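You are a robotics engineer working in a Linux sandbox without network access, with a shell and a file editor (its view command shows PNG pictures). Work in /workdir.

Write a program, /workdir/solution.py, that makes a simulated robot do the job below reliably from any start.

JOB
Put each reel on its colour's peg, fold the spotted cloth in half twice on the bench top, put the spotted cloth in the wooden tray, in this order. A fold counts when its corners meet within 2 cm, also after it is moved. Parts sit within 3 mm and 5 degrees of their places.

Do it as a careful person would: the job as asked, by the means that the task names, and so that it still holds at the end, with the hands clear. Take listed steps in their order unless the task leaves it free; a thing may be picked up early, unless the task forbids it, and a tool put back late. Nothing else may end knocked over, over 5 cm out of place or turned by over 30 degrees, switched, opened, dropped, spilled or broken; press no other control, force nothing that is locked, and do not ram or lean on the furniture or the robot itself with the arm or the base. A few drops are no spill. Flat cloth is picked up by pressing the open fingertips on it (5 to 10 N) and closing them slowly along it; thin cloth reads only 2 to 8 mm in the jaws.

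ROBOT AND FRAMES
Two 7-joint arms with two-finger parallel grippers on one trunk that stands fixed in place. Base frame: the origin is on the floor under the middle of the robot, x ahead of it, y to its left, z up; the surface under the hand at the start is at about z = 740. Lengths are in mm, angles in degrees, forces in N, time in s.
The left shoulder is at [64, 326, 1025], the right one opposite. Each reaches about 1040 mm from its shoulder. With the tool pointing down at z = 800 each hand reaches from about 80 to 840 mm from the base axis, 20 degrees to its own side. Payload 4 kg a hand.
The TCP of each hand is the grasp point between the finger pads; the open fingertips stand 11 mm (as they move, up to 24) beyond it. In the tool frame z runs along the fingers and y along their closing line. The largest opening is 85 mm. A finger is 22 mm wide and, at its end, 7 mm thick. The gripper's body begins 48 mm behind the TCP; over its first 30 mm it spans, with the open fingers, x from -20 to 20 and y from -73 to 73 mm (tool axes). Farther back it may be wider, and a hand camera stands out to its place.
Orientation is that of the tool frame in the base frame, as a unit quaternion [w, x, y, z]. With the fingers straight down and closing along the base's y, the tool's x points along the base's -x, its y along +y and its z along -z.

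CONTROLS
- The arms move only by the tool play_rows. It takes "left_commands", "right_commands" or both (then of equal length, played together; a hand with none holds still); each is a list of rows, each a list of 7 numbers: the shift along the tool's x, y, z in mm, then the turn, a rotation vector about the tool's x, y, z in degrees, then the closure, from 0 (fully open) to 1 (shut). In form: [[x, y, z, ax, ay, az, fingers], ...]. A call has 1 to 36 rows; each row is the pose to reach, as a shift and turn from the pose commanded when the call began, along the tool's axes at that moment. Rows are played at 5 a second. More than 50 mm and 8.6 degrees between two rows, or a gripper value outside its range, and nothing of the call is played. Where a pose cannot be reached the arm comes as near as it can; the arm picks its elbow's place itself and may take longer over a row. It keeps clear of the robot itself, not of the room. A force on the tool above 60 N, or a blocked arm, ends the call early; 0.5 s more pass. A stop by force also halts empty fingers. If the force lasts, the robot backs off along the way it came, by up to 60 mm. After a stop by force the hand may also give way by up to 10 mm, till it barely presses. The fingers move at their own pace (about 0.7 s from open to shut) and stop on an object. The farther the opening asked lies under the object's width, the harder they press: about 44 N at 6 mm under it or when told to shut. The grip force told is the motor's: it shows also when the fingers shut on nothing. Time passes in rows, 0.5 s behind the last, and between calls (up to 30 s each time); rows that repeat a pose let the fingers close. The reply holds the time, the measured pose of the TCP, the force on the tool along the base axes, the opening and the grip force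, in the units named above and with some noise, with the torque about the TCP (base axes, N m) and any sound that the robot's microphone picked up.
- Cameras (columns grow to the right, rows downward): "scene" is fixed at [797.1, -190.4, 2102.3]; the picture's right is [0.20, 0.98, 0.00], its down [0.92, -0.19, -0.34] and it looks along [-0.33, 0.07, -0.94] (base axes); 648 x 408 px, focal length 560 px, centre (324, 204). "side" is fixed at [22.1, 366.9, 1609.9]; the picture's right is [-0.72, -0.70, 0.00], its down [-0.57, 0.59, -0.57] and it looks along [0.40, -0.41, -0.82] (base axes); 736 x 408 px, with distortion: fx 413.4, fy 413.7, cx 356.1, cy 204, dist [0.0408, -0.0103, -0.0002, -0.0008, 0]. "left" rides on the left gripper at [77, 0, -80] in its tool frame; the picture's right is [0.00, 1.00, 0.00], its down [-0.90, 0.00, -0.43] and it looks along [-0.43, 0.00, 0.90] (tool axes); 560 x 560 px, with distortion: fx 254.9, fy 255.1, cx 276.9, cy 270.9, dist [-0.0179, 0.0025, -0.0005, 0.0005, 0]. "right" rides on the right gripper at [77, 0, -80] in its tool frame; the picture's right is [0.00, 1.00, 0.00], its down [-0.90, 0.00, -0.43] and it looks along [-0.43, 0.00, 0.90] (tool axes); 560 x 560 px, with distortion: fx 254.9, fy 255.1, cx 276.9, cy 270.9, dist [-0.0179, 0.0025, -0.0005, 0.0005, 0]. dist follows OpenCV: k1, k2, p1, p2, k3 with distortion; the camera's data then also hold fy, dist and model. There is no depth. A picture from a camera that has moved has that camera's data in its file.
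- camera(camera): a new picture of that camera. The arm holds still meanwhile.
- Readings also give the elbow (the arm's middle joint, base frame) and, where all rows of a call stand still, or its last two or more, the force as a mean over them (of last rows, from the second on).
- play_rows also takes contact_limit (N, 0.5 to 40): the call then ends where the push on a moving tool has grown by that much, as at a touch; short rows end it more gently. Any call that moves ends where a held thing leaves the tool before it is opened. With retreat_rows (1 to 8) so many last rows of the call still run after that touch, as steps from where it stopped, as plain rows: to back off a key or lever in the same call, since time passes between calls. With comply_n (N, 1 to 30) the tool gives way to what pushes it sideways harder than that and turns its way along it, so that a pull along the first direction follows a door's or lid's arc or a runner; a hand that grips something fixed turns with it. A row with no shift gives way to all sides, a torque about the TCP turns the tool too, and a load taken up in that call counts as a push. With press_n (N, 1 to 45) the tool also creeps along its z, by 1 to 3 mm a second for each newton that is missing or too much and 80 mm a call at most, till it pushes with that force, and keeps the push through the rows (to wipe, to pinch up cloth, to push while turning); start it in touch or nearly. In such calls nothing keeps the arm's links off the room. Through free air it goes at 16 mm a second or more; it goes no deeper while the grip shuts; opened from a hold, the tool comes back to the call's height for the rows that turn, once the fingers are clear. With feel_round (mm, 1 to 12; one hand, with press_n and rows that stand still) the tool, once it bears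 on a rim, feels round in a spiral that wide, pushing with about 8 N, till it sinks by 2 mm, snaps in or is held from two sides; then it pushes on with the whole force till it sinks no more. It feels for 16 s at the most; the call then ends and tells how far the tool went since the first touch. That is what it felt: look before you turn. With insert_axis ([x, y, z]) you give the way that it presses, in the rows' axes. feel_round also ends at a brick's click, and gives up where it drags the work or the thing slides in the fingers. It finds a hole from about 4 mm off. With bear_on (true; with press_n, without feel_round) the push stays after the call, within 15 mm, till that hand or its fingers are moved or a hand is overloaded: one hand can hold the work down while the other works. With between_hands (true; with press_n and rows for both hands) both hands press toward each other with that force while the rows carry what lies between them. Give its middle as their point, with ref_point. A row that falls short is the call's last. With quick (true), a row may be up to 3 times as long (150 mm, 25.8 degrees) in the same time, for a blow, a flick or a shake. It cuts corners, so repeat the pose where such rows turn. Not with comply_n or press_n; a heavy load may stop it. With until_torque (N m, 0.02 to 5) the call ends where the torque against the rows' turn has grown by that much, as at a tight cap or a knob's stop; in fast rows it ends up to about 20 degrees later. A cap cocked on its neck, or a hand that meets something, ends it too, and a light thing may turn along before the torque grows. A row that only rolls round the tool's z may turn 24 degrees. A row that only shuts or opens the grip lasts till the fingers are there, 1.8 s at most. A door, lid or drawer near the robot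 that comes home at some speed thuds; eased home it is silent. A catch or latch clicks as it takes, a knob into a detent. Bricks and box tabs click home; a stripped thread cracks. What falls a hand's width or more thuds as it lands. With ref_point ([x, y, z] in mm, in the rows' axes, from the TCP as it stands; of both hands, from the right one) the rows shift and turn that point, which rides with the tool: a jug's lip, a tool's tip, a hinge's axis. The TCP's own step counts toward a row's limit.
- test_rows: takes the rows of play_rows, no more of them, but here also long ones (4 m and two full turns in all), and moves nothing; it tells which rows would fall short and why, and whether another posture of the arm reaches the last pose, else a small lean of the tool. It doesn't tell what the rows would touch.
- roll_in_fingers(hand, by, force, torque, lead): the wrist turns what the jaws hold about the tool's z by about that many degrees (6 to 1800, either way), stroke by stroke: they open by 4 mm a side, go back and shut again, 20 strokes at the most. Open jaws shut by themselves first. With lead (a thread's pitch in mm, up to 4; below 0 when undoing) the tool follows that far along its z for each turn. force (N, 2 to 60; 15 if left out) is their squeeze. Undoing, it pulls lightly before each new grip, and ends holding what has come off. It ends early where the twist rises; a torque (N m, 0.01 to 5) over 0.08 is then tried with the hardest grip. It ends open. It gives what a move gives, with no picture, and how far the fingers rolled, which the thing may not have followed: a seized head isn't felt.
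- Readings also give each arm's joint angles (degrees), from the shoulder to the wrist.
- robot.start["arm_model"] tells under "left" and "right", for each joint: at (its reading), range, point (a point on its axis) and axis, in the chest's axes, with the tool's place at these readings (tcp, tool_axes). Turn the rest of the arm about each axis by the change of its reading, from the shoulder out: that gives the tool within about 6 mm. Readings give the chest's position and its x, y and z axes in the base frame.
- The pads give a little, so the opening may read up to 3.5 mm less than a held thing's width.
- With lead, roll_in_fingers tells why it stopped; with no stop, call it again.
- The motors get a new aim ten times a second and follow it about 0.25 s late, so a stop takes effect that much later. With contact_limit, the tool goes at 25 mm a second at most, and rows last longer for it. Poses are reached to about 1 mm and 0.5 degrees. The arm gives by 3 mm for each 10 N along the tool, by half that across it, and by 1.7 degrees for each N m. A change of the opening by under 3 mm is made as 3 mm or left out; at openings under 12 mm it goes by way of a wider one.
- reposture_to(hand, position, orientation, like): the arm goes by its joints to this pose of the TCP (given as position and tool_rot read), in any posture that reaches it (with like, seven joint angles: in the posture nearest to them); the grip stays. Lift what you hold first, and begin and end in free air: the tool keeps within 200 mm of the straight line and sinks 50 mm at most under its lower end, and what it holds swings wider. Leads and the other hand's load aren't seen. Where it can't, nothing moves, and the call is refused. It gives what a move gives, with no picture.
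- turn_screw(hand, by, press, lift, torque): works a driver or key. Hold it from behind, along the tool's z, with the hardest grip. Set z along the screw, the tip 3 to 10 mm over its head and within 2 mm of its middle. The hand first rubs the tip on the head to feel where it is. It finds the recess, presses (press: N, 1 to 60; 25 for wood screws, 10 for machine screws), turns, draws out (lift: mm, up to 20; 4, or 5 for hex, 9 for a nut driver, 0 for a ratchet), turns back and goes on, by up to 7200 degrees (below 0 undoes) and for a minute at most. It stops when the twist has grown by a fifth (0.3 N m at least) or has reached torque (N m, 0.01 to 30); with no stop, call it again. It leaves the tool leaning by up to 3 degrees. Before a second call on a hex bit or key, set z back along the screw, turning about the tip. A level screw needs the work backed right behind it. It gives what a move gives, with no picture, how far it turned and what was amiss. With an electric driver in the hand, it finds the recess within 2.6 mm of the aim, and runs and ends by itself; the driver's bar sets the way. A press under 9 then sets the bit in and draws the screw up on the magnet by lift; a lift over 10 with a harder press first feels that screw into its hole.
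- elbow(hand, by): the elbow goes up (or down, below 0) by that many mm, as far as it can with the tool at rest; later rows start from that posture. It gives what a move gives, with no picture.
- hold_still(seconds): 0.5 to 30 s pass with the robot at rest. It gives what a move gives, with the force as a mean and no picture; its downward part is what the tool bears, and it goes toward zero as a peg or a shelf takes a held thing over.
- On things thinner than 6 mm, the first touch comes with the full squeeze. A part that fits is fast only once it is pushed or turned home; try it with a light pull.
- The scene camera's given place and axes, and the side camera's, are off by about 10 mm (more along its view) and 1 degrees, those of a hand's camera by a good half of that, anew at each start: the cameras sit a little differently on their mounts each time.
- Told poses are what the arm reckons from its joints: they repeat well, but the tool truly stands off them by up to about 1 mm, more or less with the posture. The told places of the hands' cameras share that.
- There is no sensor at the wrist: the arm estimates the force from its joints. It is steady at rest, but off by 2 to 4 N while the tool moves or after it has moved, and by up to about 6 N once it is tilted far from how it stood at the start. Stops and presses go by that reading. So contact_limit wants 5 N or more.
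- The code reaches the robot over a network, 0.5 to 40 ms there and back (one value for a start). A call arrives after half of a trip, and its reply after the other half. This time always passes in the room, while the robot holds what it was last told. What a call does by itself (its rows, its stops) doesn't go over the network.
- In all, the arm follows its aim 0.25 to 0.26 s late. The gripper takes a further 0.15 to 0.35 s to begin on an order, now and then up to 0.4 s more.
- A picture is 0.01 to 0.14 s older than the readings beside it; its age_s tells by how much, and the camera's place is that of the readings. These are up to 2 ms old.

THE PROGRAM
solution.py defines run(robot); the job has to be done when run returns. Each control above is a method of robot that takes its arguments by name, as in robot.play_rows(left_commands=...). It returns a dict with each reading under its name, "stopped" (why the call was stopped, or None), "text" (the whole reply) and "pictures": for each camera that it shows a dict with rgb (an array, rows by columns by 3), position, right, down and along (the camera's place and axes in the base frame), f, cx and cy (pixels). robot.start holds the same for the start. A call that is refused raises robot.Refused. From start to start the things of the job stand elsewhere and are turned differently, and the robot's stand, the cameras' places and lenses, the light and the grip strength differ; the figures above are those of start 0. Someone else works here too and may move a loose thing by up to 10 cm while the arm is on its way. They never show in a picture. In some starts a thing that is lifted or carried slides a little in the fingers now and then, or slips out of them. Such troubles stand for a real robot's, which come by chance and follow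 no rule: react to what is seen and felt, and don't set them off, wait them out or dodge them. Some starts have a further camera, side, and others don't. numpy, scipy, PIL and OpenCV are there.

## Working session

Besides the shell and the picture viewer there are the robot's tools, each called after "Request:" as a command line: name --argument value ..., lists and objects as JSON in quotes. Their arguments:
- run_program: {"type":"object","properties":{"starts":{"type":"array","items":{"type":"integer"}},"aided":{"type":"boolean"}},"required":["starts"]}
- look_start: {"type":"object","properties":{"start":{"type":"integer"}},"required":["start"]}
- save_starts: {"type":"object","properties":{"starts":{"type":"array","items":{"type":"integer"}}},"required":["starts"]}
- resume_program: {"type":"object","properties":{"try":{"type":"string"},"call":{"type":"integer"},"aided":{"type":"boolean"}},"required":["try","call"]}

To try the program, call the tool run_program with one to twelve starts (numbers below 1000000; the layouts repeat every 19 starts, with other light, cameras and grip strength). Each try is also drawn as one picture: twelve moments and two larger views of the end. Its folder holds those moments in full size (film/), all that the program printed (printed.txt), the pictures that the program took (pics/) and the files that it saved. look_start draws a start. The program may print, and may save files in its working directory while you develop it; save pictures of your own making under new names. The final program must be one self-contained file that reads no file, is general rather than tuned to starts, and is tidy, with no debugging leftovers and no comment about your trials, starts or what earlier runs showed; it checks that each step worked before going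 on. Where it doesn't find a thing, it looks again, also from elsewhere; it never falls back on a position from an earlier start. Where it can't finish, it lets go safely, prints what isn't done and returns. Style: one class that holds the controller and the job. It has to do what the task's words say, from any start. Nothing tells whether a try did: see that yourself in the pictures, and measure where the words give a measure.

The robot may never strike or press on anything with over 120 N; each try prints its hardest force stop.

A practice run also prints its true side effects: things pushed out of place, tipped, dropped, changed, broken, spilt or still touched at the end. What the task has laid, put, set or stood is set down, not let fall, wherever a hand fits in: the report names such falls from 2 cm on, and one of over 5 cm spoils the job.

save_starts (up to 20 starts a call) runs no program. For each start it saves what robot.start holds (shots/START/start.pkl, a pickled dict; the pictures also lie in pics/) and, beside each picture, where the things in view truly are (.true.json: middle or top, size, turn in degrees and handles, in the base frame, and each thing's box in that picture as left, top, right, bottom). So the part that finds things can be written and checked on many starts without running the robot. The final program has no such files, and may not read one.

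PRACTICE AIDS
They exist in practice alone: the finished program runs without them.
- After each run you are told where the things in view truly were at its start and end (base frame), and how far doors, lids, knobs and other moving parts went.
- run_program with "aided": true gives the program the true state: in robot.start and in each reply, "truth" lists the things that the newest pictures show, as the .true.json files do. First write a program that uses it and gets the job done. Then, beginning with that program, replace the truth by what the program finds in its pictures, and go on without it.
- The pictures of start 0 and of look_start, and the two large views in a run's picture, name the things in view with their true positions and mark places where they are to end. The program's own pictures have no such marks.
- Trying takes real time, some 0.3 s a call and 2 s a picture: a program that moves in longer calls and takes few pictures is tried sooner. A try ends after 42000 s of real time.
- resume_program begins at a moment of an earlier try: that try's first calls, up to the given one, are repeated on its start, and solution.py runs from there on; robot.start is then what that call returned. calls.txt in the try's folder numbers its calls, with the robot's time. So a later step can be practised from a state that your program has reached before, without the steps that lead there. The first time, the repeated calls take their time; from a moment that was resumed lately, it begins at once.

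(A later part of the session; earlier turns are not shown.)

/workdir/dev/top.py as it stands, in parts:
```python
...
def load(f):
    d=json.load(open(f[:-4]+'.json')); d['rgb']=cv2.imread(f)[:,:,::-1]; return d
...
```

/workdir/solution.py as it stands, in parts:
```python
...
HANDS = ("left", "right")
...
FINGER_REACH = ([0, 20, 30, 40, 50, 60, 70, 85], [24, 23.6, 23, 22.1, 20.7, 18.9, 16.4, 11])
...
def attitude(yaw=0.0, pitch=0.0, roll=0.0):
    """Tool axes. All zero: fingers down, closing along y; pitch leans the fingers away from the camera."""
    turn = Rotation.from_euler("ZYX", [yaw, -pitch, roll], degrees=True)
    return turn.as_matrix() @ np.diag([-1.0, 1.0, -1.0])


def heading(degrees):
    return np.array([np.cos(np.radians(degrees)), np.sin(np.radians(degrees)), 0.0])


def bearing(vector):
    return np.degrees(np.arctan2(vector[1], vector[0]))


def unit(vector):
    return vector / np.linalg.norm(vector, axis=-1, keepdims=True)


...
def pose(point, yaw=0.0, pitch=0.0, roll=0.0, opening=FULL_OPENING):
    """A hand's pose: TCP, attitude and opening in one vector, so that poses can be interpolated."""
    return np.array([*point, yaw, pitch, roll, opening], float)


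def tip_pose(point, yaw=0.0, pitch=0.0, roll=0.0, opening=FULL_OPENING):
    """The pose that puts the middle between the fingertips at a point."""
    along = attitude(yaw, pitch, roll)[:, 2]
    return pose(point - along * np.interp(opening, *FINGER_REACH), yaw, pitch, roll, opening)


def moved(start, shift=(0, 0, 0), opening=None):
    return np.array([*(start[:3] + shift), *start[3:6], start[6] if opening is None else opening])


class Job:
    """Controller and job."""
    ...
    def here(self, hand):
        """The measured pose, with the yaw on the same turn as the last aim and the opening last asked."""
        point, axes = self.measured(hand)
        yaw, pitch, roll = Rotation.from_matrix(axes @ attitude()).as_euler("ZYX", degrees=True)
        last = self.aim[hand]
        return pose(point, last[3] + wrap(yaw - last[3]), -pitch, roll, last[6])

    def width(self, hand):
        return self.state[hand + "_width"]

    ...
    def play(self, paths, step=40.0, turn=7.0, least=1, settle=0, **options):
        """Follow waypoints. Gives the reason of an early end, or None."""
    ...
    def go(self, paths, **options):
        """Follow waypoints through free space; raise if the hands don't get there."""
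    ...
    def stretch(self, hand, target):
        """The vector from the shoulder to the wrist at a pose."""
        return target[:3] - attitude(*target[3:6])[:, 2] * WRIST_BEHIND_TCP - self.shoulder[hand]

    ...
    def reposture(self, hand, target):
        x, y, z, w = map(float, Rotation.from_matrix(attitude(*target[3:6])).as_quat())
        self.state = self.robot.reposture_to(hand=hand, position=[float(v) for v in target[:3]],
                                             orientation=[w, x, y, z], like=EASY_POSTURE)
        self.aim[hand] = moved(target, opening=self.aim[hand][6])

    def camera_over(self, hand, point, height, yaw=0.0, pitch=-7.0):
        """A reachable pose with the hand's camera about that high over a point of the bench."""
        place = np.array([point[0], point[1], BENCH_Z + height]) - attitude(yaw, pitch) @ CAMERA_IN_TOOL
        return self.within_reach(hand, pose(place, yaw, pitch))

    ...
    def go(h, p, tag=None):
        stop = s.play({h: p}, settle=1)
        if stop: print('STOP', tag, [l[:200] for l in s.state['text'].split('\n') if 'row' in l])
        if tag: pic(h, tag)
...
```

```bash
cd /workdir && cat dev/base.py && cat dev/e12.py && cat dev/e11.py && cat dev/mont.py
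```

```text
import time, pickle
import numpy as np, cv2
from scipy.spatial.transform import Rotation as Rot
np.set_printoptions(precision=1, suppress=True, linewidth=160)
DOWN = np.diag([-1.0, 1.0, -1.0])
def rz(a): return Rot.from_euler('z', a, degrees=True).as_matrix()
def ry(a): return Rot.from_euler('y', a, degrees=True).as_matrix()
def rx(a): return Rot.from_euler('x', a, degrees=True).as_matrix()
def ori(yaw=0, pitch=0, roll=0):
    "pitch>0: fingers lean forward, camera goes up"
    return rz(yaw) @ ry(-pitch) @ rx(roll) @ DOWN
class Base:
    def __init__(s, robot):
        s.r = robot; s.last = robot.start; s.cmd = {}; s.grip = {'left': 0., 'right': 0.}; s.log = []; s.seen = robot.start; m = robot.start if 'arm_model' in robot.start else MODEL; s.kin = {h: Kin(m, h) for h in s.grip}
        for h in s.grip: s.cmd[h] = s.pose(h); s.grip[h] = 1. if s.last[h + '_width'] < 12 else G(s.last[h + '_width'])
    def pose(s, h):
        q = s.last[h + '_tool_rot']
        return np.array(s.last[h + '_position'], float), Rot.from_quat([q[1], q[2], q[3], q[0]]).as_matrix()
    def play(s, paths, **kw):
        n = max(len(p) for p in paths.values())
        paths = {h: p + [p[-1]] * (n - len(p)) for h, p in paths.items()}
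        for k in range(0, n, 36):
            a = {}
            for h, p in paths.items():
                p0, R0 = s.cmd[h]
                a[h + '_commands'] = [[*map(float, R0.T @ (P - p0)), *map(float, Rot.from_matrix(R0.T @ R).as_rotvec(degrees=True)), float(g)] for P, R, g in p[k:k + 36]]
            s.last = s.r.play_rows(**a, **kw)
            for h, p in paths.items():
                P, R, g = p[k:k + 36][-1]; s.cmd[h] = (P, R); s.grip[h] = g
                pm, Rm = s.pose(h); dp = np.linalg.norm(pm - P); dr = np.degrees(Rot.from_matrix(Rm @ R.T).magnitude())
                if s.last['stopped']: s.cmd[h] = (pm, Rm if dr > 1 else R)
                elif 'press_n' in kw: s.cmd[h] = (P + R[:, 2] * ((pm - P) @ R[:, 2]), R)
                elif dp > 7 or dr > 2: print('SHORT', h, round(dp), round(dr), [l[:150] for l in s.last['text'].split('\n') if 'row' in l]); s.cmd[h] = (pm, Rm)
            if s.last['stopped']:
                print('STOP', s.last['stopped'][11:60]); break
        return s.last
    def line(s, h, P=None, R=None, g=None, step=35, ang=7, frm=None, n=1):
        p0, R0, g0 = frm if frm is not None else (*s.cmd[h], s.grip[h])
        P = p0 if P is None else np.array(P, float); R = R0 if R is None else R; g = g0 if g is None else g
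        rv = Rot.from_matrix(R0.T @ R).as_rotvec()
        n = int(max(n, np.ceil(np.linalg.norm(P - p0) / step), np.ceil(np.degrees(np.linalg.norm(rv)) / ang)))
        return [(p0 + (P - p0) * t, R0 @ Rot.from_rotvec(rv * t).as_matrix(), g0 + (g - g0) * t) for t in np.arange(1, n + 1) / n]
    def go(s, h, P=None, R=None, g=None, step=35, ang=7, n=1, hold=0, **kw):
        p = s.line(h, P, R, g, step, ang, n=n)
        return s.play({h: p + [p[-1]] * hold}, **kw)
    def say(s, tag, *hs):
        for h in hs:
            p, R = s.pose(h); L = s.last
            print(tag, h, 't', L['clock'], 'p', p, 'err', p - s.cmd[h][0], Rot.from_matrix(R @ s.cmd[h][1].T).as_rotvec(degrees=True), 'F', L[h + '_force'], 'w', L[h + '_width'], 'gf', L[h + '_grip_force'])
    def pic(s, c):
        r = s.r.camera(camera=c); r['state'] = {k: v for k, v in s.last.items() if k not in ('pictures', 'text')}; s.log.append(r); s.seen = r; return r['pictures'][c]
    def truth(s, r=None):
        t = (r or s.seen).get('truth') or []
        if isinstance(t, dict): t = t.get('things', t)
        return {x['name']: x for x in t}
    def dump(s):
        pickle.dump([{k: v for k, v in r.items()} for r in [s.r.start] + s.log], open('log.pkl', 'wb'))
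    def both(s, PL, PR, RL=None, RR=None, g=None, step=35, ang=7, n=1, hold=0, **kw):
        n = max(n, len(s.line('left', PL, RL, g, step, ang)), len(s.line('right', PR, RR, g, step, ang)))
        a = s.line('left', PL, RL, g, step, ang, n=n); b = s.line('right', PR, RR, g, step, ang, n=n)
        return s.play({'left': a + [a[-1]] * hold, 'right': b + [b[-1]] * hold}, **kw)
    def jump(s, h, P, R, like=(-10, 25, -35, 85, 15, 75, 0)):
        like = np.array(like, float); best = None
        for q7 in (-120, 0, 120):
            q, ok = s.kin[h].ik(np.array(P, float), R, np.r_[like[:6], q7], like)
            if ok and (best is None or np.abs(q - like)[:6].sum() < np.abs(best - like)[:6].sum()): best = q
        x, y, z, w = Rot.from_matrix(R).as_quat()
        s.last = s.r.reposture_to(hand=h, position=[float(v) for v in P], orientation=[float(w), float(x), float(y), float(z)], like=[float(v) for v in best])
        s.cmd[h] = (np.array(P, float), R)
        print('jump', h, best, s.last[h + '_joint angles'], s.last['stopped'])
    def corners(s, cam='side'):
        s.pic(cam); c = s.truth().get('spotted cloth')
        if c is None: print('cloth unseen'); return None
        C = np.array(c['own_corners']); print('corners', C.astype(int).tolist(), 'top', c['top_z'], 'open', c['lies_open'], gaps(C)); return C
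def G(w): return float(np.clip(1 - w / 85., 0, 1))
def unit(v): return np.array(v, float) / np.linalg.norm(v)
Z = np.array([0, 0, 1.])
def ang(v): return np.degrees(np.arctan2(v[1], v[0]))
def flat(v): return np.array([v[0], v[1], 0.])
def gaps(C): return np.round([np.linalg.norm(C[i] - C[j]) for i in range(4) for j in range(i)])
MODEL = {'arm_model': {'left': {'at': [11.33, 35.35, -27.47, 71.43, 15.88, 76.91, 141.96], 'range': [[-175.0, 175.0], [-126.0, 126.0], [-175.0, 175.0], [2.0, 145.0], [-175.0, 175.0], [-117.0, 117.0], [-175.0, 175.0]], 'point': [[60.0, 330.0, -128.4], [61.1, 335.3, 0.0], [181.6, 317.6, 171.6], [297.5, 288.6, 344.9], [454.0, 158.5, 299.3], [535.2, 94.8, 275.3], [535.0, 94.7, 107.9]], 'axis': [[0.0, 0.0, -1.0], [0.1965, 0.9805, 0.0], [0.5672, -0.1137, 0.8157], [0.5433, 0.796, -0.2669], [0.7673, -0.5998, -0.2268], [0.6158, 0.7879, -0.0005], [-0.0005, -0.0002, -1.0]], 'slides': [False, False, False, False, False, False, False], 'tcp': [534.9, 94.6, -34.2], 'tool_axes': [[-1.0, -0.0005, 0.0005], [-0.0005, 1.0, -0.0002], [-0.0005, -0.0002, -1.0]]}, 'right': {'at': [-36.38, 32.74, -73.06, 89.6, 31.59, 81.22, 141.02], 'range': [[-175.0, 175.0], [-126.0, 126.0], [-175.0, 175.0], [2.0, 145.0], [-175.0, 175.0], [-117.0, 117.0], [-175.0, 175.0]], 'point': [[60.0, -330.0, -128.4], [56.8, -334.3, 0.0], [144.6, -406.9, 177.0], [233.2, -469.9, 357.2], [390.2, -335.6, 328.9], [471.4, -269.5, 312.8], [471.5, -269.4, 145.4]], 'axis': [[0.0, 0.0, 1.0], [0.5931, 0.8051, 0.0], [-0.4354, 0.3208, -0.8411], [-0.475, 0.7119, 0.5173], [-0.7677, -0.6225, 0.1517], [-0.6299, 0.7767, -0.0006], [-0.0011, -0.0002, 1.0]], 'slides': [False, False, False, False, False, False, False], 'tcp': [471.6, -269.3, 3.3], 'tool_axes': [[-1.0, -0.0011, -0.0011], [-0.0011, 1.0, 0.0002], [0.0011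, 0.0002, -1.0]]}}, 'chest axes': [[1.0, 0.0004, 0.0], [-0.0004, 1.0, 0.0], [0.0, 0.0, 1.0]], 'chest position': [0.0, 0.1, 1025.0]}

def dense(pts, step):
    pts = np.array(pts, float); d = np.r_[0, np.cumsum(np.linalg.norm(np.diff(pts, axis=0), axis=1))]
    t = np.linspace(0, d[-1], int(np.ceil(d[-1] / step)) + 1)[1:]
    return np.array([np.interp(t, d, c) for c in pts.T]).T
def tipz(pitch): return 24 * np.cos(np.radians(pitch)) + 11 * abs(np.sin(np.radians(pitch)))
def tcp_for(P, R): 
    "TCP such that the fingertip's middle is over P and its lowest corner at P's height"
    return P - R[:, 2] * 24 + Z * 11 * abs(R[2, 0])
def pinch(s, h, T, f=7):
    s.go(h, T - Z * 8, step=3, contact_limit=5)
    s.go(h, n=2, press_n=f); s.say('press', h)
    s.go(h, g=1, n=5, hold=2, press_n=f)
    if s.last['stopped']: s.go(h, g=1, hold=2)
    s.say('shut', h); s.pic(h)
def ext(w): return np.interp(w, [0, 10, 20, 30, 40, 50, 60, 70, 85], [24, 23.9, 23.6, 23.0, 22.1, 20.7, 18.9, 16.4, 11])
X = np.array([1., 0, 0]); Y = np.array([0, 1., 0])
def two(s, a, b, n=1, step=35, **k):
    for i in range(3):
        m = max(n, len(s.line('left', *a, step=step)), len(s.line('right', *b, step=step)))
        s.play({'left': s.line('left', *a, step=step, n=m), 'right': s.line('right', *b, step=step, n=m)}, **k)
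        if not s.last['stopped']: break
def one(s, h, *a, **k):
    for i in range(3):
        s.go(h, *a, **k)
        if not s.last['stopped']: break
def run(robot):
    s = Base(robot)
    one(s, 'left', [480, 200, 950])
    s.jump('right', np.array([*P0, 860.]), ori(YAW))
    R = ori(YAW); T = np.array([*P0, 740 + ext(W)])
    one(s, 'right', T + Z * 35, R, G(W)); one(s, 'right', T + Z * 6, step=8)
    s.go('right', n=6, press_n=7); s.pic('right'); s.go('right', g=1, n=5, press_n=7); one(s, 'right', g=1); s.say('shut', 'right'); s.pic('right'); s.corners('scene')
    for x, y, z, yaw in PATH:
        one(s, 'right', [x, y, 764 + z], ori(yaw), step=15, ang=5); s.corners('scene')
    s.pic('right'); s.pic('side')
    one(s, 'right', g=G(24), n=2); one(s, 'right', s.cmd['right'][0] + Z * 35 + np.array([*OUT, 0]), step=10)
    one(s, 'right', [450, -423, 930], ori(0), 0); s.pic('right'); s.corners('scene')
def ext(w): return np.interp(w, [0, 10, 20, 30, 40, 50, 60, 70, 85], [24, 23.9, 23.6, 23.0, 22.1, 20.7, 18.9, 16.4, 11])
def run(robot):
    s = Base(robot); X = np.array([1., 0, 0]); Y = np.array([0, 1., 0])
    C0 = s.corners('scene')
    def rep(tag):
        s.pic('scene'); C = np.array(s.truth()['spotted cloth']['own_corners']); L = s.last; print(tag, (C - C0).astype(int).tolist(), 'gather top/bot', (C - C0)[0, 0] - (C - C0)[3, 0], (C - C0)[1, 0] - (C - C0)[2, 0], L['left_width'], L['right_width'], L['left_force'], L['right_force'][2], L['clock']); return C
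    def two(a, b, n=1, step=35, **k):
        for i in range(3):
            m = max(n, len(s.line('left', *a, step=step)), len(s.line('right', *b, step=step)))
            s.play({'left': s.line('left', *a, step=step, n=m), 'right': s.line('right', *b, step=step, n=m)}, **k)
            if not s.last['stopped']: break
    def one(h, *a, **k):
        for i in range(3):
            s.go(h, *a, **k)
            if not s.last['stopped']: break
    RL, RR = ori(270, 8), ori(-270, 8)
    x = C0[:, 0].mean(); ye = C0[:, 1].mean()
    A = np.array([x, ye - 18, 740]); B = np.array([x, -262 + 13, 740])
    WL, WR = 82, 46
    TL, TR = tcp_for(A, RL) - Z * (24 - ext(WL)), tcp_for(B, RR) - Z * (24 - ext(WR))
    two((TL + Z * 24, RL, G(WL)), (TR + Z * 24, RR, G(WR)))
    two((TL + Z * 5, RL), (TR + Z * 5, RR), step=6)
    two((), (), n=6, press_n=8)
    two((None, None, G(WL - WR + 4)), (None, None, 1), n=6, press_n=8); rep('ridge'); s.pic('left'); s.pic('right')
    one('left', TL + Z * 50 + Y * 25, RL, G(44), step=12)
    RL = ori(270, 55); w = 34
    def at(dy, z, w, R=RL, dx=0): return (np.array([x + dx, ye + dy, 740 + z]) - R[:, 2] * 23 + R[:, 1] * (w / 2 + 3.5) * np.sign(RL[0, 1]), R, G(w))
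    one('left', *at(25, 45, w)); one('left', *at(14, 13, w), step=10); s.pic('left')
    one('left', *at(-8, 13, w), step=6); s.pic('left'); rep('in')
    two(at(-18, 26, w), (TR + Z * 12, RR), step=5); s.pic('left'); rep('hook')
    one('left', *at(-18, 27, 0), n=5); one('left', g=1); s.pic('left'); rep('shut')
    two(at(-18, 160, 0), (TR + Z * 150, RR), step=15); two((), (), n=3); s.corners('scene'); s.pic('left'); s.pic('right'); s.pic('side')
    s.dump()
import sys, cv2, numpy as np, glob, os
def mont(files, out, cols=3, scale=1.0):
    ims=[]
    for f in files:
        im=cv2.imread(f) if isinstance(f,str) else f
        if scale!=1: im=cv2.resize(im,None,fx=scale,fy=scale,interpolation=cv2.INTER_AREA if scale<1 else cv2.INTER_CUBIC)
        if isinstance(f,str): cv2.putText(im,os.path.basename(f)[:-4],(5,18),0,0.55,(255,255,255),2)
        ims.append(im)
    H=max(i.shape[0] for i in ims);W=max(i.shape[1] for i in ims)
    ims=[cv2.copyMakeBorder(i,0,H-i.shape[0],0,W-i.shape[1],0) for i in ims]
    cols=min(cols,len(ims))
    while len(ims)%cols: ims.append(np.zeros_like(ims[0]))
    cv2.imwrite(out,np.vstack([np.hstack(ims[k:k+cols]) for k in range(0,len(ims),cols)]))
if __name__=='__main__':
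    mont(sys.argv[3:],'/workdir/view/a.png',int(sys.argv[1]),float(sys.argv[2]))
```

View /workdir/start0/pics/000_scene.png

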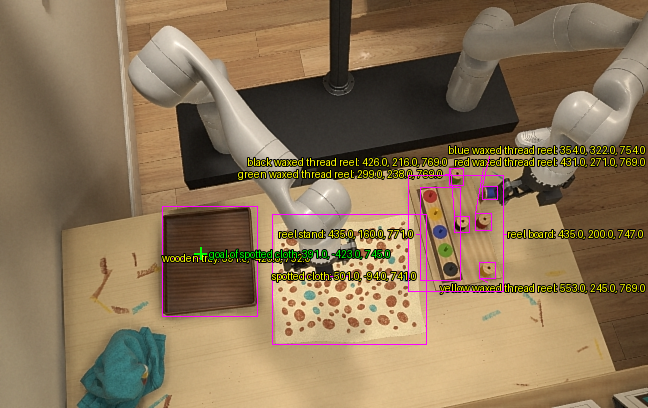

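```bash
cd /workdir && for f in e7 e8 e9 e10; do echo "=== $f"; cat dev/$f.py; done; cat shots/0/pics/*scene*.true.json | head -c 4000
```

```text
=== e7
def run(robot):
    s = Base(robot); X = np.array([1., 0, 0]); Y = np.array([0, 1., 0])
    C0 = s.corners('scene')
    s.go('right', [620, -420, 900])
    R = ori(270, 0)
    def rep(tag):
        nonlocal C0
        s.pic('scene'); C = np.array(s.truth()['spotted cloth']['own_corners']); print(tag, (C - C0).astype(int).tolist(), s.last['left_width'], s.last['left_force'], s.last['clock']); C0 = C
    for f in (4, 10):
        T = np.array([500, C0[:, 1].mean() - 15, 767.])
        s.go('left', T + Z * 15, R, g=G(30), hold=1); s.go('left', T - Z * 8, step=4, contact_limit=5); s.go('left', n=2, press_n=f)
        s.go('left', s.cmd['left'][0] + Y * 20, step=5, press_n=f); rep(f'drag {f}')
        s.go('left', s.cmd['left'][0] + Z * 20)
    for f, W in ((7, 30), (14, 30)):
        T = np.array([C0[:, 0].mean(), C0[:, 1].mean() - 15, 767.])
        s.go('left', T + Z * 15, R, g=G(W), hold=1); s.go('left', T - Z * 8, step=4, contact_limit=5); s.go('left', n=2, press_n=f); rep('down')
        s.go('left', g=1, n=3, hold=1, press_n=f); rep(f'pinch {f}'); s.pic('left')
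        s.go('left', g=G(W), n=3, hold=1, press_n=f); rep('open')
        s.go('left', s.cmd['left'][0] + Z * 20); rep('up')
    s.dump()
=== e8
def ext(w): return np.interp(w, [0, 10, 20, 30, 40, 50, 60, 70, 85], [24, 23.9, 23.6, 23.0, 22.1, 20.7, 18.9, 16.4, 11])
def run(robot):
    s = Base(robot); X = np.array([1., 0, 0]); Y = np.array([0, 1., 0])
    C0 = s.corners('scene')
    def rep(tag):
        s.pic('scene'); C = np.array(s.truth()['spotted cloth']['own_corners']); L = s.last; print(tag, (C - C0).astype(int).tolist(), 'gather top/bot', (C - C0)[0, 0] - (C - C0)[3, 0], (C - C0)[1, 0] - (C - C0)[2, 0], L['left_width'], L['right_width'], L['left_force'][2], L['right_force'][2], L['left_position'][2], L['right_position'][2], L['clock'], L['stopped']); return C
    RL, RR = ori(270, PITCH), ori(-270, PITCH)
    x = C0[:, 0].mean()
    A = np.array([x, C0[:, 1].mean() - 20, 740]); B = np.array([x, -262 + 18, 740])
    TL, TR = tcp_for(A, RL) - Z * (24 - ext(W)), tcp_for(B, RR) - Z * (24 - ext(W))
    s.both(TL + Z * 22, TR + Z * 22, RL, RR, g=G(W), hold=1)
    s.both(TL + Z * 5, TR + Z * 5, step=6)
    s.both(None, None, n=6, press_n=F); rep('down')
    for w in np.linspace(W, 0, 5)[1:]:
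        s.both(None, None, g=G(w), n=N, press_n=F); rep(f'w {w}')
    s.pic('left'); s.pic('right')
    s.both(TL + Z * 160, TR + Z * 160, g=1, step=15, hold=3); s.corners('scene'); s.pic('left'); s.pic('right')
    s.dump()
=== e9
def ext(w): return np.interp(w, [0, 10, 20, 30, 40, 50, 60, 70, 85], [24, 23.9, 23.6, 23.0, 22.1, 20.7, 18.9, 16.4, 11])
def run(robot):
    s = Base(robot); X = np.array([1., 0, 0]); Y = np.array([0, 1., 0])
    C0 = s.corners('scene')
    def rep(tag):
        s.pic('scene'); C = np.array(s.truth()['spotted cloth']['own_corners']); L = s.last; print(tag, (C - C0).astype(int).tolist(), 'gather top/bot', (C - C0)[0, 0] - (C - C0)[3, 0], (C - C0)[1, 0] - (C - C0)[2, 0], L['left_width'], L['right_width'], L['left_force'][2], L['right_force'][2], L['left_position'][2], L['right_position'][2], L['clock']); return C
    def both(*a, **k):
        for i in range(3):
            s.both(*a, **k)
            if not s.last['stopped']: break
    RL, RR = ori(270, PITCH), ori(-270, PITCH)
    x = C0[:, 0].mean()
    A = np.array([x, C0[:, 1].mean() - IN, 740]); B = np.array([x, -262 + 14, 740])
    TL, TR = tcp_for(A, RL) - Z * (24 - ext(W)), tcp_for(B, RR) - Z * (24 - ext(W))
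    s.both(TL + Z * 22, TR + Z * 22, RL, RR, g=G(W), hold=1)
    for k in range(REP):
        if k: both(TL + Z * 18, TR + Z * 18, n=2); both(None, None, g=G(W))
        s.both(TL + Z * 4, TR + Z * 4, step=6)
        s.both(None, None, n=6, press_n=F)
        s.both(None, None, g=G(W2), n=6, press_n=F); rep('ridge'); s.pic('left')
    TL, TR = tcp_for(A, RL), tcp_for(B, RR)
    both(TL + Z * UP, TR + Z * UP, n=2, hold=1); rep('eased'); s.pic('left')
    both(TL + Z * (UP + 1), TR + Z * (UP + 1), g=1, n=6); both(None, None, g=1); rep('shut')
    s.pic('left'); s.pic('right')
    H = 155
    s.both(TL + Z * H, TR + Z * H, g=1, step=15, hold=3); s.corners('scene'); s.pic('left')
    TL = TL + Y * 40; TR = TR + Y * 40
    s.both(TL + Z * H + X * 150, TR + Z * H + X * 150, step=25, hold=3)
    p = [(150 - a, np.interp(a, [0, 15, 160, 200, 300], [H, 144, 124, 100, 8])) for a in np.arange(15, 301, 15)]
    s.play({'left': [(TL + X * a + Z * b, RL, 1) for a, b in p], 'right': [(TR + X * a + Z * b, RR, 1) for a, b in p]}); C = s.corners('scene'); s.pic('left')
    print('delta', C[1, 0] + C[2, 0] - C[0, 0] - C[3, 0])
    both(None, None, g=G(22), n=1, hold=1)
    both(TL - X * 175 + Z * 45, TR - X * 175 + Z * 45, step=10)
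    both(TL - X * 80 + Z * 120, TR - X * 80 + Z * 120, g=0); C = s.corners('scene'); s.pic('left'); s.pic('right')
    print('delta', C[1, 0] + C[2, 0] - C[0, 0] - C[3, 0])
    s.dump()
=== e10
def run(robot):
    s = Base(robot); X = np.array([1., 0, 0]); Y = np.array([0, 1., 0])
    RL, RR = ori(270, 8), ori(-270, 8)
    tL, tR = [s.cmd[h][0] + s.cmd[h][1][:, 2] * 24 for h in ('left', 'right')]
    tL[2] = tR[2] = 740; tL[1] += 40; tR[1] += 40
    def pose(t, R, x, z, roll):
        Q = ry(roll) @ R
        return (t + X * x + Z * z - Q[:, 2] * 24, Q, 1)
    def path(pts): s.play({'left': [pose(tL, RL, *p) for p in pts], 'right': [pose(tR, RR, *p) for p in pts]})
    def to(*p):
        a, b = pose(tL, RL, *p), pose(tR, RR, *p); s.both(a[0], b[0], a[1], b[1], step=25, hold=3)
    for k, (sg, roll) in enumerate(((-1, 0), (1, 40), (-1, 40))):
        to(-sg * 150, 160, 0); s.corners('scene')
        d = np.arange(15, 301, 15)
        path([(sg * (a - 150), np.interp(a, [0, 15, 160, 200, 300], [160, 138, 118, 98, 14 if roll else 8]), sg * roll * min(1, a / 200)) for a in d])
        print('laid', sg, roll); s.corners('scene'); s.pic('left'); s.pic('right')
    s.both(None, None, g=G(22), n=1, hold=1)
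    a, b = pose(tL, RL, -150 - 30, 45, -40), pose(tR, RR, -150 - 30, 45, -40); s.both(a[0], b[0], step=10)
    if s.last['stopped']: s.both(a[0], b[0], step=10)
    a, b = pose(tL, RL, -80, 120, 0), pose(tR, RR, -80, 120, 0); s.both(a[0], b[0], a[1], b[1], g=0)
    s.corners('scene'); s.pic('left'); s.pic('right')
    s.dump()
{"time_s": 0.0, "things": [{"name": "red waxed thread reel", "centre": [431.0, 271.0, 769.0], "size": [30.0, 30.0, 40.0], "yaw": -25.0, "tilt": 0, "foot_top_z": [749.0, 789.0], "box": [475, 213, 491, 230]}, {"name": "yellow waxed thread reel", "centre": [553.0, 245.0, 769.0], "size": [30.0, 30.0, 40.0], "yaw": -90.0, "tilt": 0, "foot_top_z": [749.0, 789.0], "box": [479, 262, 495, 278]}, {"name": "blue waxed thread reel", "centre": [354.0, 322.0, 754.0], "size": [30.0, 30.0, 40.0], "yaw": 174.0, "tilt": 90, "foot_top_z": [733.0, 776.0], "box": [482, 186, 497, 199]}, {"name": "green waxed thread reel", "centre": [299.0, 238.0, 769.0], "size": [30.0, 30.0, 40.0], "yaw": -101.0, "tilt": 0, "foot_top_z": [749.0, 789.0], "box": [449, 168, 463, 185]}, {"name": "black waxed thread reel", "centre": [426.0, 216.0, 769.0], "size": [30.0, 30.0, 40.0], "yaw": -104.0, "tilt": 0, "foot_top_z": [749.0, 789.0], "box": [454, 216, 469, 232]}, {"name": "spotted cloth", "centre": [501.0, -94.0, 741.0], "corners": [[327.0, -248.0, 741.0], [624.0, -292.0, 741.0], [667.0, 68.0, 742.0], [370.0, 112.0, 741.0]], "top_z": 742.0, "own_corners": [[370.0, 112.0, 741.0], [327.0, -248.0, 741.0], [624.0, -292.0, 741.0], [667.0, 68.0, 742.0]], "lies_open": 1.0, "box": [272, 214, 426, 344]}, {"name": "bench top", "top": [635.0, -155.0, 740.0], "size": [1260.0, 790.0], "yaw": -90.0}, {"name": "sewing tray", "top": [391.0, -423.0, 745.0], "size": [215.0, 245.0], "yaw": -95.0}, {"name":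 "reel board", "centre": [435.0, 200.0, 747.0], "size": [170.0, 280.0, 14.0], "yaw": -90.0, "tilt": 0, "foot_top_z": [740.0, 754.0], "box": [408, 175, 503, 291]}, {"name": "reel stand", "centre": [435.0, 160.0, 771.0], "size": [40.0, 240.0, 44.0], "yaw": -90.0, "tilt": 0, "foot_top_z": [749.0, 793.0], "box": [420, 187, 460, 280]}, {"name": "wooden tray", "centre": [391.0, -423.0, 752.0], "size": [225.0, 255.0, 25.0], "yaw": -95.0, "tilt": 0, "foot_top_z": [740.0, 765.0], "box": [162, 206, 257, 316]}]}
```

```bash
cd /workdir && for f in e5 e6; do echo "=== $f"; cat dev/$f.py; done; cat dev/reach.py; python3 - <<'E'
import json,glob,numpy as np
for s in range(19):
    T={}
    for f in glob.glob(f'shots/{s}/pics/*.true.json'):
        for t in json.load(open(f))['things']: T[t['name']]=t
    c=T.get('spotted cloth'); b=T['reel board']['centre']; t=T['wooden tray']
    C=np.array(c['own_corners']) if c else None
    print(s,'board',b[:2],'tray',t['centre'][:2],t['yaw'],'lane',b[1]-85-t['centre'][1]-112, C[:,:2].astype(int).tolist() if c else None)
E
```

```text
=== e5
def run(robot):
    s = Base(robot); X = np.array([1., 0, 0]); Y = np.array([0, 1., 0])
    PL, PR = s.cmd['left'][0], s.cmd['right'][0]
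    s.both(None, None, g=G(16), n=2, hold=2)
    s.both(PL - Y * 15 + Z * 40, PR - Y * 15 + Z * 40, step=12)
    s.both(PL + Y * 100 + Z * 130, PR + Y * 60 + Z * 130, g=0); s.pic('left'); s.pic('right'); C = s.corners('scene')
    x = C[:, 0].mean()
    RL, RR = ori(270, 18), ori(-270, 18)
    A = np.array([x, C[:, 1].mean() - 18, 740]); B = np.array([x, PL[1] - 16 + 16, 740])
    TL, TR = tcp_for(A, RL), tcp_for(B, RR)
    s.go('right', [560, -400, 950]); s.jump('left', TL + Z * 150 + Y * 80, RL); s.jump('right', TR + Z * 150 - Y * 80, RR)
    s.both(TL + Z * 20, TR + Z * 20, g=G(40), hold=2); s.say('above', 'left', 'right'); s.pic('left'); s.pic('right')
    pinch(s, 'left', TL); pinch(s, 'right', TR)
    s.both(TL + Z * 155, TR + Z * 155, step=15, hold=3); s.corners('scene'); s.pic('left'); s.pic('right'); s.pic('side')
    s.both(TL + Z * 155 + X * 120 + Y * 60, TR + Z * 155 + X * 120 + Y * 60, step=25, hold=3)
    p = dense([(120, 155), (110, 146), (-50, 122), (-90, 100), (-180, 8)], 18)
    s.play({'left': [(TL + X * a + Z * b + Y * 60, RL, 1) for a, b in p], 'right': [(TR + X * a + Z * b + Y * 60, RR, 1) for a, b in p]}); s.corners('scene'); s.pic('left'); s.pic('right')
    PL, PR = s.cmd['left'][0], s.cmd['right'][0]
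    s.both(None, None, g=G(20), n=2, hold=2)
    s.both(PL - X * 15 + Z * 40, PR - X * 15 + Z * 40, step=12)
    s.both(PL + X * 100 + Z * 130 + Y * 60, PR + X * 60 + Z * 130, g=0); s.pic('left'); s.pic('right'); C = s.corners('scene')
    s.go('right', [560, -400, 950])
    s.jump('left', np.array([500, 100, 900.]), ori(0)); s.jump('right', np.array([500, -150, 930.]), ori(90, 55)); s.pic('right')
    s.dump()
=== e6
def run(robot):
    s = Base(robot); X = np.array([1., 0, 0]); Y = np.array([0, 1., 0])
    Q = ry(5)
    RL0, RR0 = ori(270, 12), ori(-270, 12)
    RL, RR = Q @ RL0, Q @ RR0
    print('finger heights', RL[:, 1] * 16)
    W = 30
    A = np.array([646 - 11, -87 - 15, 740.]); B = np.array([646 - 11, -262 + 16, 740.])
    TL, TR = tcp_for(A, RL), tcp_for(B, RR)
    s.both(TL + Z * 14, TR + Z * 14, RL, RR, g=G(W), hold=2); s.say('above', 'left', 'right')
    pinch(s, 'left', TL); pinch(s, 'right', TR); C = s.corners('scene')
    L = A[0] - C[:2, 0].mean()
    def at(a, b):
        return (A - X * a + Z * b - RL0[:, 2] * 24 + Z * 3, RL0, 1), (B - X * a + Z * b - RR0[:, 2] * 24 + Z * 3, RR0, 1)
    def path(pts):
        p = [at(*k) for k in pts]; s.play({'left': [k[0] for k in p], 'right': [k[1] for k in p]})
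    path(dense([(0, 0), (8, 20), (L * .4, 105), (L * .55, 110), (L - 70, 70)], 15)); C = s.corners('scene'); s.pic('left'); s.pic('right')
    path(dense([(L - 70, 70), (L - 25, 25), (L - 20, 10)], 12)); s.corners('scene'); s.pic('left'); s.pic('right')
    s.both(None, None, g=G(30), n=3, hold=2); s.corners('scene'); s.pic('left'); s.pic('right')
    PL, PR = s.cmd['left'][0], s.cmd['right'][0]
    s.both(PL - X * 45, PR - X * 45, step=8); s.corners('scene'); s.pic('left'); s.pic('right')
    s.both(PL - X * 45 + Z * 50, PR - X * 45 + Z * 50)
    s.both(PL + X * 70 + Z * 100 + Y * 10, PR + X * 70 + Z * 100 - Y * 10, RL, RR, g=0); s.pic('left'); s.pic('right'); C = s.corners('scene')
    s.dump()
exec(open('/workdir/dev/base.py').read()); exec(open('/workdir/dev/kin.py').read())
K={h:Kin(MODEL,h) for h in ('left','right')}
for h in K:
    k=K[h]; print(h, np.linalg.norm(k.pt[3]-k.pt[1]), np.linalg.norm(k.pt[5]-k.pt[3]), np.linalg.norm(k.tcp-k.pt[5]))
    for q4 in (2,20,130,140,145):
        q=k.q0.copy(); q[3]=q4; _,_,pts,_=k.fk(q); print(q4,np.linalg.norm(pts[5]-pts[1]))
0 board [435.0, 200.0] tray [391.0, -423.0] -95.0 lane 426.0 [[370, 112], [327, -248], [624, -292], [667, 68]]
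1 board [485.0, 50.0] tray [491.0, -572.0] -90.0 lane 425.0 [[479, -20], [368, -361], [650, -462], [761, -118]]
2 board [485.0, 100.0] tray [494.0, -509.0] -94.0 lane 412.0 [[422, 33], [350, -319], [641, -385], [714, -32]]
3 board [385.0, 100.0] tray [384.0, -513.0] -85.0 lane 416.0 [[321, -5], [295, -366], [594, -396], [620, -35]]Traceback (most recent call last):
  File "<stdin>", line 6, in <module>
KeyError: 'wooden tray'
```

```bash
cd /workdir && cat dev/e4.py; python3 - <<'E'
import json,glob,numpy as np
for s in range(19):
    T={}
    for k in (s,s+19):
      for f in glob.glob(f'shots/{k}/pics/*.true.json'):
        for t in json.load(open(f))['things']: T.setdefault(t['name'],t)
    c=T.get('spotted cloth'); b=T['reel board']['centre']; t=T.get('wooden tray') or dict(centre=T['sewing tray']['top'],yaw=T['sewing tray']['yaw']) if ('wooden tray' in T or 'sewing tray' in T) else dict(centre=[0,0],yaw=0)
    C=np.array(c['own_corners']) if c else None
    print(s,'board',b[:2],'tray',t['centre'][:2],t['yaw'],'lane',b[1]-85-t['centre'][1]-112, C[:,:2].astype(int).tolist() if c else None, T['bench top']['top'] if 'bench top' in T else None)
E
```

```text
def run(robot):
    s = Base(robot)
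    PL, PR = s.cmd['left'][0], s.cmd['right'][0]
    c = flat(PL + PR) / 2 + Z * 740; d = np.linalg.norm(flat(PL - PR)) / 2; X = np.array([1., 0, 0]); Y = np.array([0, 1., 0])
    def path(pts, **k): s.play({'left': [(c + Y * y - X * d + Z * z, ori(0), 1) for y, z in pts], 'right': [(c + Y * y + X * d + Z * z, ori(0), 1) for y, z in pts]}, **k)
    def to(y, z, **k): s.both(c + Y * y - X * d + Z * z, c + Y * y + X * d + Z * z, ori(0), ori(0), **k)
    for step, z0, z1 in ((15, 198, 178), (25, 198, 174)):
        for sg in (-1, 1):
            to(sg * 160, 205, step=35, hold=3)
            ys = np.arange(step, 320.1, step); ys[-1] = 320
            path([(sg * (160 - y), np.interp(y, [0, 15, 160, 200, 320], [205, z0, z1, z1 - 20, 30])) for y in ys]); print(step, sg, end=' '); s.corners('scene')
    to(-160, 30)
    s.both(None, None, g=G(16), n=3, hold=2)
    to(-175, 60, step=12); to(-120, 130, g=0); s.pic('left'); s.pic('right'); s.corners('scene')
    s.dump()
0 board [435.0, 200.0] tray [391.0, -423.0] -95.0 lane 426.0 [[370, 112], [327, -248], [624, -292], [667, 68]] [635.0, -155.0, 740.0]
1 board [485.0, 50.0] tray [491.0, -572.0] -90.0 lane 425.0 [[479, -20], [368, -361], [650, -462], [761, -118]] [685.0, -305.0, 740.0]
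2 board [485.0, 100.0] tray [494.0, -509.0] -94.0 lane 412.0 [[422, 33], [350, -319], [641, -385], [714, -32]] [685.0, -255.0, 740.0]
3 board [385.0, 100.0] tray [384.0, -513.0] -85.0 lane 416.0 [[321, -5], [295, -366], [594, -396], [620, -35]] [585.0, -255.0, 740.0]
4 board [385.0, 100.0] tray [352.0, -515.0] -89.0 lane 418.0 [[348, 64], [211, -265], [485, -387], [620, -51]] [585.0, -255.0, 740.0]
5 board [385.0, 100.0] tray [329.0, -539.0] -91.0 lane 442.0 [[318, 7], [276, -354], [573, -397], [615, -37]] [585.0, -255.0, 740.0]
6 board [435.0, 100.0] tray [445.0, -515.0] -90.0 lane 418.0 [[408, 19], [318, -330], [607, -412], [696, -61]] [635.0, -255.0, 740.0]
7 board [435.0, 150.0] tray [470.0, -455.0] -87.0 lane 408.0 [[398, 21], [292, -326], [571, -411], [681, -77]] [635.0, -205.0, 740.0]
8 board [435.0, 200.0] tray [436.0, -404.0] -102.0 lane 407.0 [[456, 114], [314, -217], [590, -321], [728, -9]] [635.0, -155.0, 740.0]
9 board [485.0, 200.0] tray [520.0, -401.0] -80.0 lane 404.0 [[418, 106], [366, -253], [648, -301], [713, 54]] [685.0, -155.0, 740.0]
10 board [385.0, 150.0] tray [332.0, -463.0] -89.0 lane 416.0 [[332, 105], [253, -240], [543, -316], [621, 38]] [585.0, -205.0, 740.0]
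11 board [435.0, 150.0] tray [405.0, -511.0] -89.0 lane 464.0 [[301, 44], [300, -319], [600, -327], [601, 35]] [635.0, -205.0, 740.0]
12 board [385.0, 150.0] tray [357.0, -503.0] -88.0 lane 456.0 [[326, 25], [277, -335], [574, -383], [622, -24]] [585.0, -205.0, 740.0]
13 board [485.0, 50.0] tray [441.0, -555.0] -94.0 lane 408.0 [[476, -17], [346, -352], [623, -467], [753, -130]] [685.0, -305.0, 740.0]
14 board [485.0, 100.0] tray [494.0, -515.0] -84.0 lane 418.0 [[409, -6], [297, -350], [575, -438], [691, -107]] [685.0, -255.0, 740.0]
15 board [535.0, 200.0] tray [511.0, -425.0] -93.0 lane 428.0 [[496, 115], [390, -228], [673, -325], [779, 21]] [735.0, -155.0, 740.0]
16 board [435.0, 150.0] tray [408.0, -497.0] -89.0 lane 450.0 [[398, 112], [274, -221], [552, -334], [675, 7]] [635.0, -205.0, 740.0]
17 board [535.0, 100.0] tray [507.0, -560.0] -87.0 lane 463.0 [[484, 15], [352, -320], [628, -437], [759, -100]] [735.0, -255.0, 740.0]
18 board [535.0, 50.0] tray [497.0, -576.0] -95.0 lane 429.0 [[465, -55], [313, -384], [586, -471], [733, -188]] [735.0, -305.0, 740.0]
```

```bash
cd /workdir && mkdir -p exp && cat > dev/x_cloth.py <<'E'
import pickle
np.set_printoptions(precision=1, suppress=True, linewidth=160)
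def ext(w): return np.interp(w, *FINGER_REACH)
def corner_pose(point, yaw, pitch, roll=0.0, opening=0.0):
    "lowest corner of the fingertips at a point"
    A = attitude(yaw, pitch, roll)
    side = A[:, 0] * 11 * np.clip(-A[2, 0] / 0.2, -1, 1)
    return pose(point - A[:, 2] * ext(opening) - side, yaw, pitch, roll, opening)
class Exp(Job):
    T = {}
    def look(s, cam='scene'):
        r = s.robot.camera(camera=cam); s.T.update({t['name']: t for t in r['truth']})
    def corners(s, tag, cam='scene'):
        s.T.pop('spotted cloth', None); s.look(cam)
        if 'spotted cloth' not in s.T: s.look('right')
        C = np.array(s.T['spotted cloth']['own_corners'])
        d = lambda i, j: int(round(np.linalg.norm(C[i] - C[j])))
        if tag: print(tag, C.astype(int).tolist(), 'gaps', d(0, 1), d(2, 3), '|', d(0, 3), d(1, 2), '|', d(0, 2), d(1, 3))
        return C
    def hold(s, hands, opening=None): return {h: moved(s.aim[h], opening=opening) for h in hands}
    def pinch(s, poses, force=7):
        s.go({h: moved(p, Z * 22) for h, p in poses.items()})
        s.go({h: moved(p, Z * 4) for h, p in poses.items()}, step=6)
        s.play({h: s.here(h) for h in poses}, least=6, press_n=force)
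        s.play({h: moved(s.here(h), opening=0) for h in poses}, least=5, press_n=force)
        s.go({h: moved(s.here(h), Z * .5, opening=0) for h in poses})
        print('pinch', [(s.width(h), s.state[h + '_position'][2]) for h in poses])
    def rolled(s, hand, point, yaw):
        for roll in range(0, 41, 2):
            p = tip_pose(point, yaw, 0, -roll, 0)
            if np.linalg.norm(s.stretch(hand, p)) < 700: break
        return p
    def fold1(s, P, skew):
        C = s.corners('flat'); C[:, 2] = 740
        b = np.array(s.T['reel board']['centre']); s.board = b
        near, far = (C[0] + C[1]) / 2, (C[2] + C[3]) / 2
        u = unit(far - near); v = unit(C[0] - C[1] + C[3] - C[2])
        shear = u @ v * 150 * skew
        near = near + u * 14 + v * ((P + 3) / 2 * -1 * SIDE + shear); far = far - u * 14 + v * ((P + 3) / 2 * -1 * SIDE - shear)
        yaw = bearing(far - near); half = np.linalg.norm(far - near) / 2
        poses = {'left': tip_pose(near, yaw, opening=38), 'right': tip_pose(far, yaw, opening=38)}
        s.go({h: moved(p, Z * 140) for h, p in poses.items()})
        s.pinch(poses)
        xs = max(b[0] - 25, 420); y0 = b[1] - 85 - 25
        s.go({'left': [tip_pose(near + Z * z, yaw, opening=0) for z in (40, 181)], 'right': [tip_pose(far + Z * z, yaw, opening=0) for z in (40, 181)]}, step=18)
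        mid = (near + far) / 2; end = np.array([xs, y0, 740])
        way = [(mid + (end - mid) * t + Z * (181 + 12 * min(1, 3 * t)), yaw * (1 - t)) for t in np.linspace(0, 1, 6)[1:]]
        s.go({'left': [s.rolled('left', c - heading(a) * half, a) for c, a in way], 'right': [tip_pose(c + heading(a) * half, a, opening=0) for c, a in way]}, step=25, settle=3)
        d = np.arange(0, 320.1, 320 / 21); z = np.interp(d, [0, 15, 160, 200, 320], [181, 174, 154, 134, 6])
        s.go({'left': [s.rolled('left', end - Y * a + Z * c - X * half, 0) for a, c in zip(d, z)], 'right': [tip_pose(end - Y * a + Z * c + X * half, opening=0) for a, c in zip(d, z)]}, step=30)
        s.go(s.hold(HANDS, 16), settle=1)
        s.go({h: moved(s.aim[h], Z * 32 - Y * 15) for h in HANDS}, step=12)
        s.go({h: pose(s.aim[h][:3] + Z * 100 + Y * 100, opening=40) for h in HANDS})
        s.crease = y0 - 320 - 12; s.xs = xs
        return s.corners('fold1')
    def fold2(s, C, tilt, inside, W, F, WR=40):
        # corners 0,3 left (bottom or top), 1,2 right
        top = [1, 2] if C[1, 2] + C[2, 2] >= C[0, 2] + C[3, 2] else [0, 3]
        edge = max((C[0, 1] + C[3, 1]) / 2, (C[1, 1] + C[2, 1]) / 2)
        crease = ((C[0, 1] + C[3, 1]) / 2 + (C[1, 1] + C[2, 1]) / 2) / 2 - 178
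        x = C[:, 0].mean(); slope = (C[2, 1] + C[3, 1] - C[0, 1] - C[1, 1]) / 600
        print('protrusion', (C[1, 1] + C[2, 1] - C[0, 1] - C[3, 1]) / 2, 'crease', crease, s.crease, 'slope', slope)
        A = np.array([x, edge - inside, 740]); B = np.array([x + slope * 170, crease + 4, 740])
        L = lambda p, w=0: corner_pose(p, 90, -tilt, opening=w)
        R = lambda p, w=0: corner_pose(p, -90, -12, opening=w)
        s.go({'left': moved(L(A, W), Z * 110 + Y * 40), 'right': moved(R(B, WR), Z * 110 - Y * 40)})
        s.look('left'); s.look('right')
        s.pinch({'left': L(A, W), 'right': R(B, WR)}, F)
        s.look('left'); s.look('right')
        s.go({'left': L(A + Z * 155), 'right': R(B + Z * 155)}, step=15, settle=3)
        s.corners('hang'); s.look('left')
        tx = s.T['wooden tray']['centre'][0] if 'wooden tray' in s.T else s.board[0] - 20
        cx = max(np.clip(tx - 80, 330, max(385, tx - 110)), s.board[0] - 195 + 35)
        shift = X * (cx + 300 - x) + Y * (s.board[1] - 85 - 40 - A[1])
        s.go({'left': L(A + shift + Z * 158), 'right': R(B + shift + Z * 158)}, step=25, settle=3)
        d = np.arange(15, 301, 15); z = np.interp(d, [0, 15, 160, 200, 300], [155, 142, 122, 100, 8])
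        s.go({'left': [L(A + shift - X * a + Z * c) for a, c in zip(d, z)], 'right': [R(B + shift - X * a + Z * c) for a, c in zip(d, z)]}, step=30)
        s.go(s.hold(HANDS, 22), settle=1)
        s.go({h: moved(s.aim[h], Z * 37 - X * 25) for h in HANDS}, step=10)
        s.go({'left': moved(s.aim['left'], Z * 90 + X * 90 + Y * 40, 85), 'right': moved(s.aim['right'], Z * 90 + X * 90 - Y * 40, 85)})
        C = s.corners('fold2'); s.look('left'); s.look('right')
        print('delta', (C[1] + C[2] - C[0] - C[3]) / 2)
SIDE = 1
def run(robot):
    s = Exp(robot); s.T.update({t['name']: t for t in robot.start['truth']})
    rng = np.random.default_rng(int(abs(sum(robot.start['pictures']['scene']['position'])) * 10))
    v = VARIANTS[rng.integers(len(VARIANTS))]; print('VARIANT', v)
    s.reposture('left', s.camera_over('left', (400, 200), 420)); s.look('left')
    s.reposture('right', s.camera_over('right', (420, -470), 420)); s.look('right')
    try:
        C = s.fold1(v['P'], v['skew'])
        s.fold2(C, v['tilt'], v['inside'], v['W'], v['F'])
    except Job.Trouble as e:
        print('TROUBLE', e, [l[:200] for l in s.state['text'].split('\n') if 'row' in l])
E
cat > mk.sh <<'E'
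#!/bin/bash
# usage: mk.sh experiment [extra python]
cd /workdir; cat src/*.py dev/$1.py > solution.py; echo "$2" >> solution.py; python3 -m py_compile solution.py
E
chmod +x mk.sh; ./mk.sh x_cloth "VARIANTS=[dict(P=8,skew=.5,tilt=35,inside=4,W=40,F=7)]"
```

```text
(no output)
```

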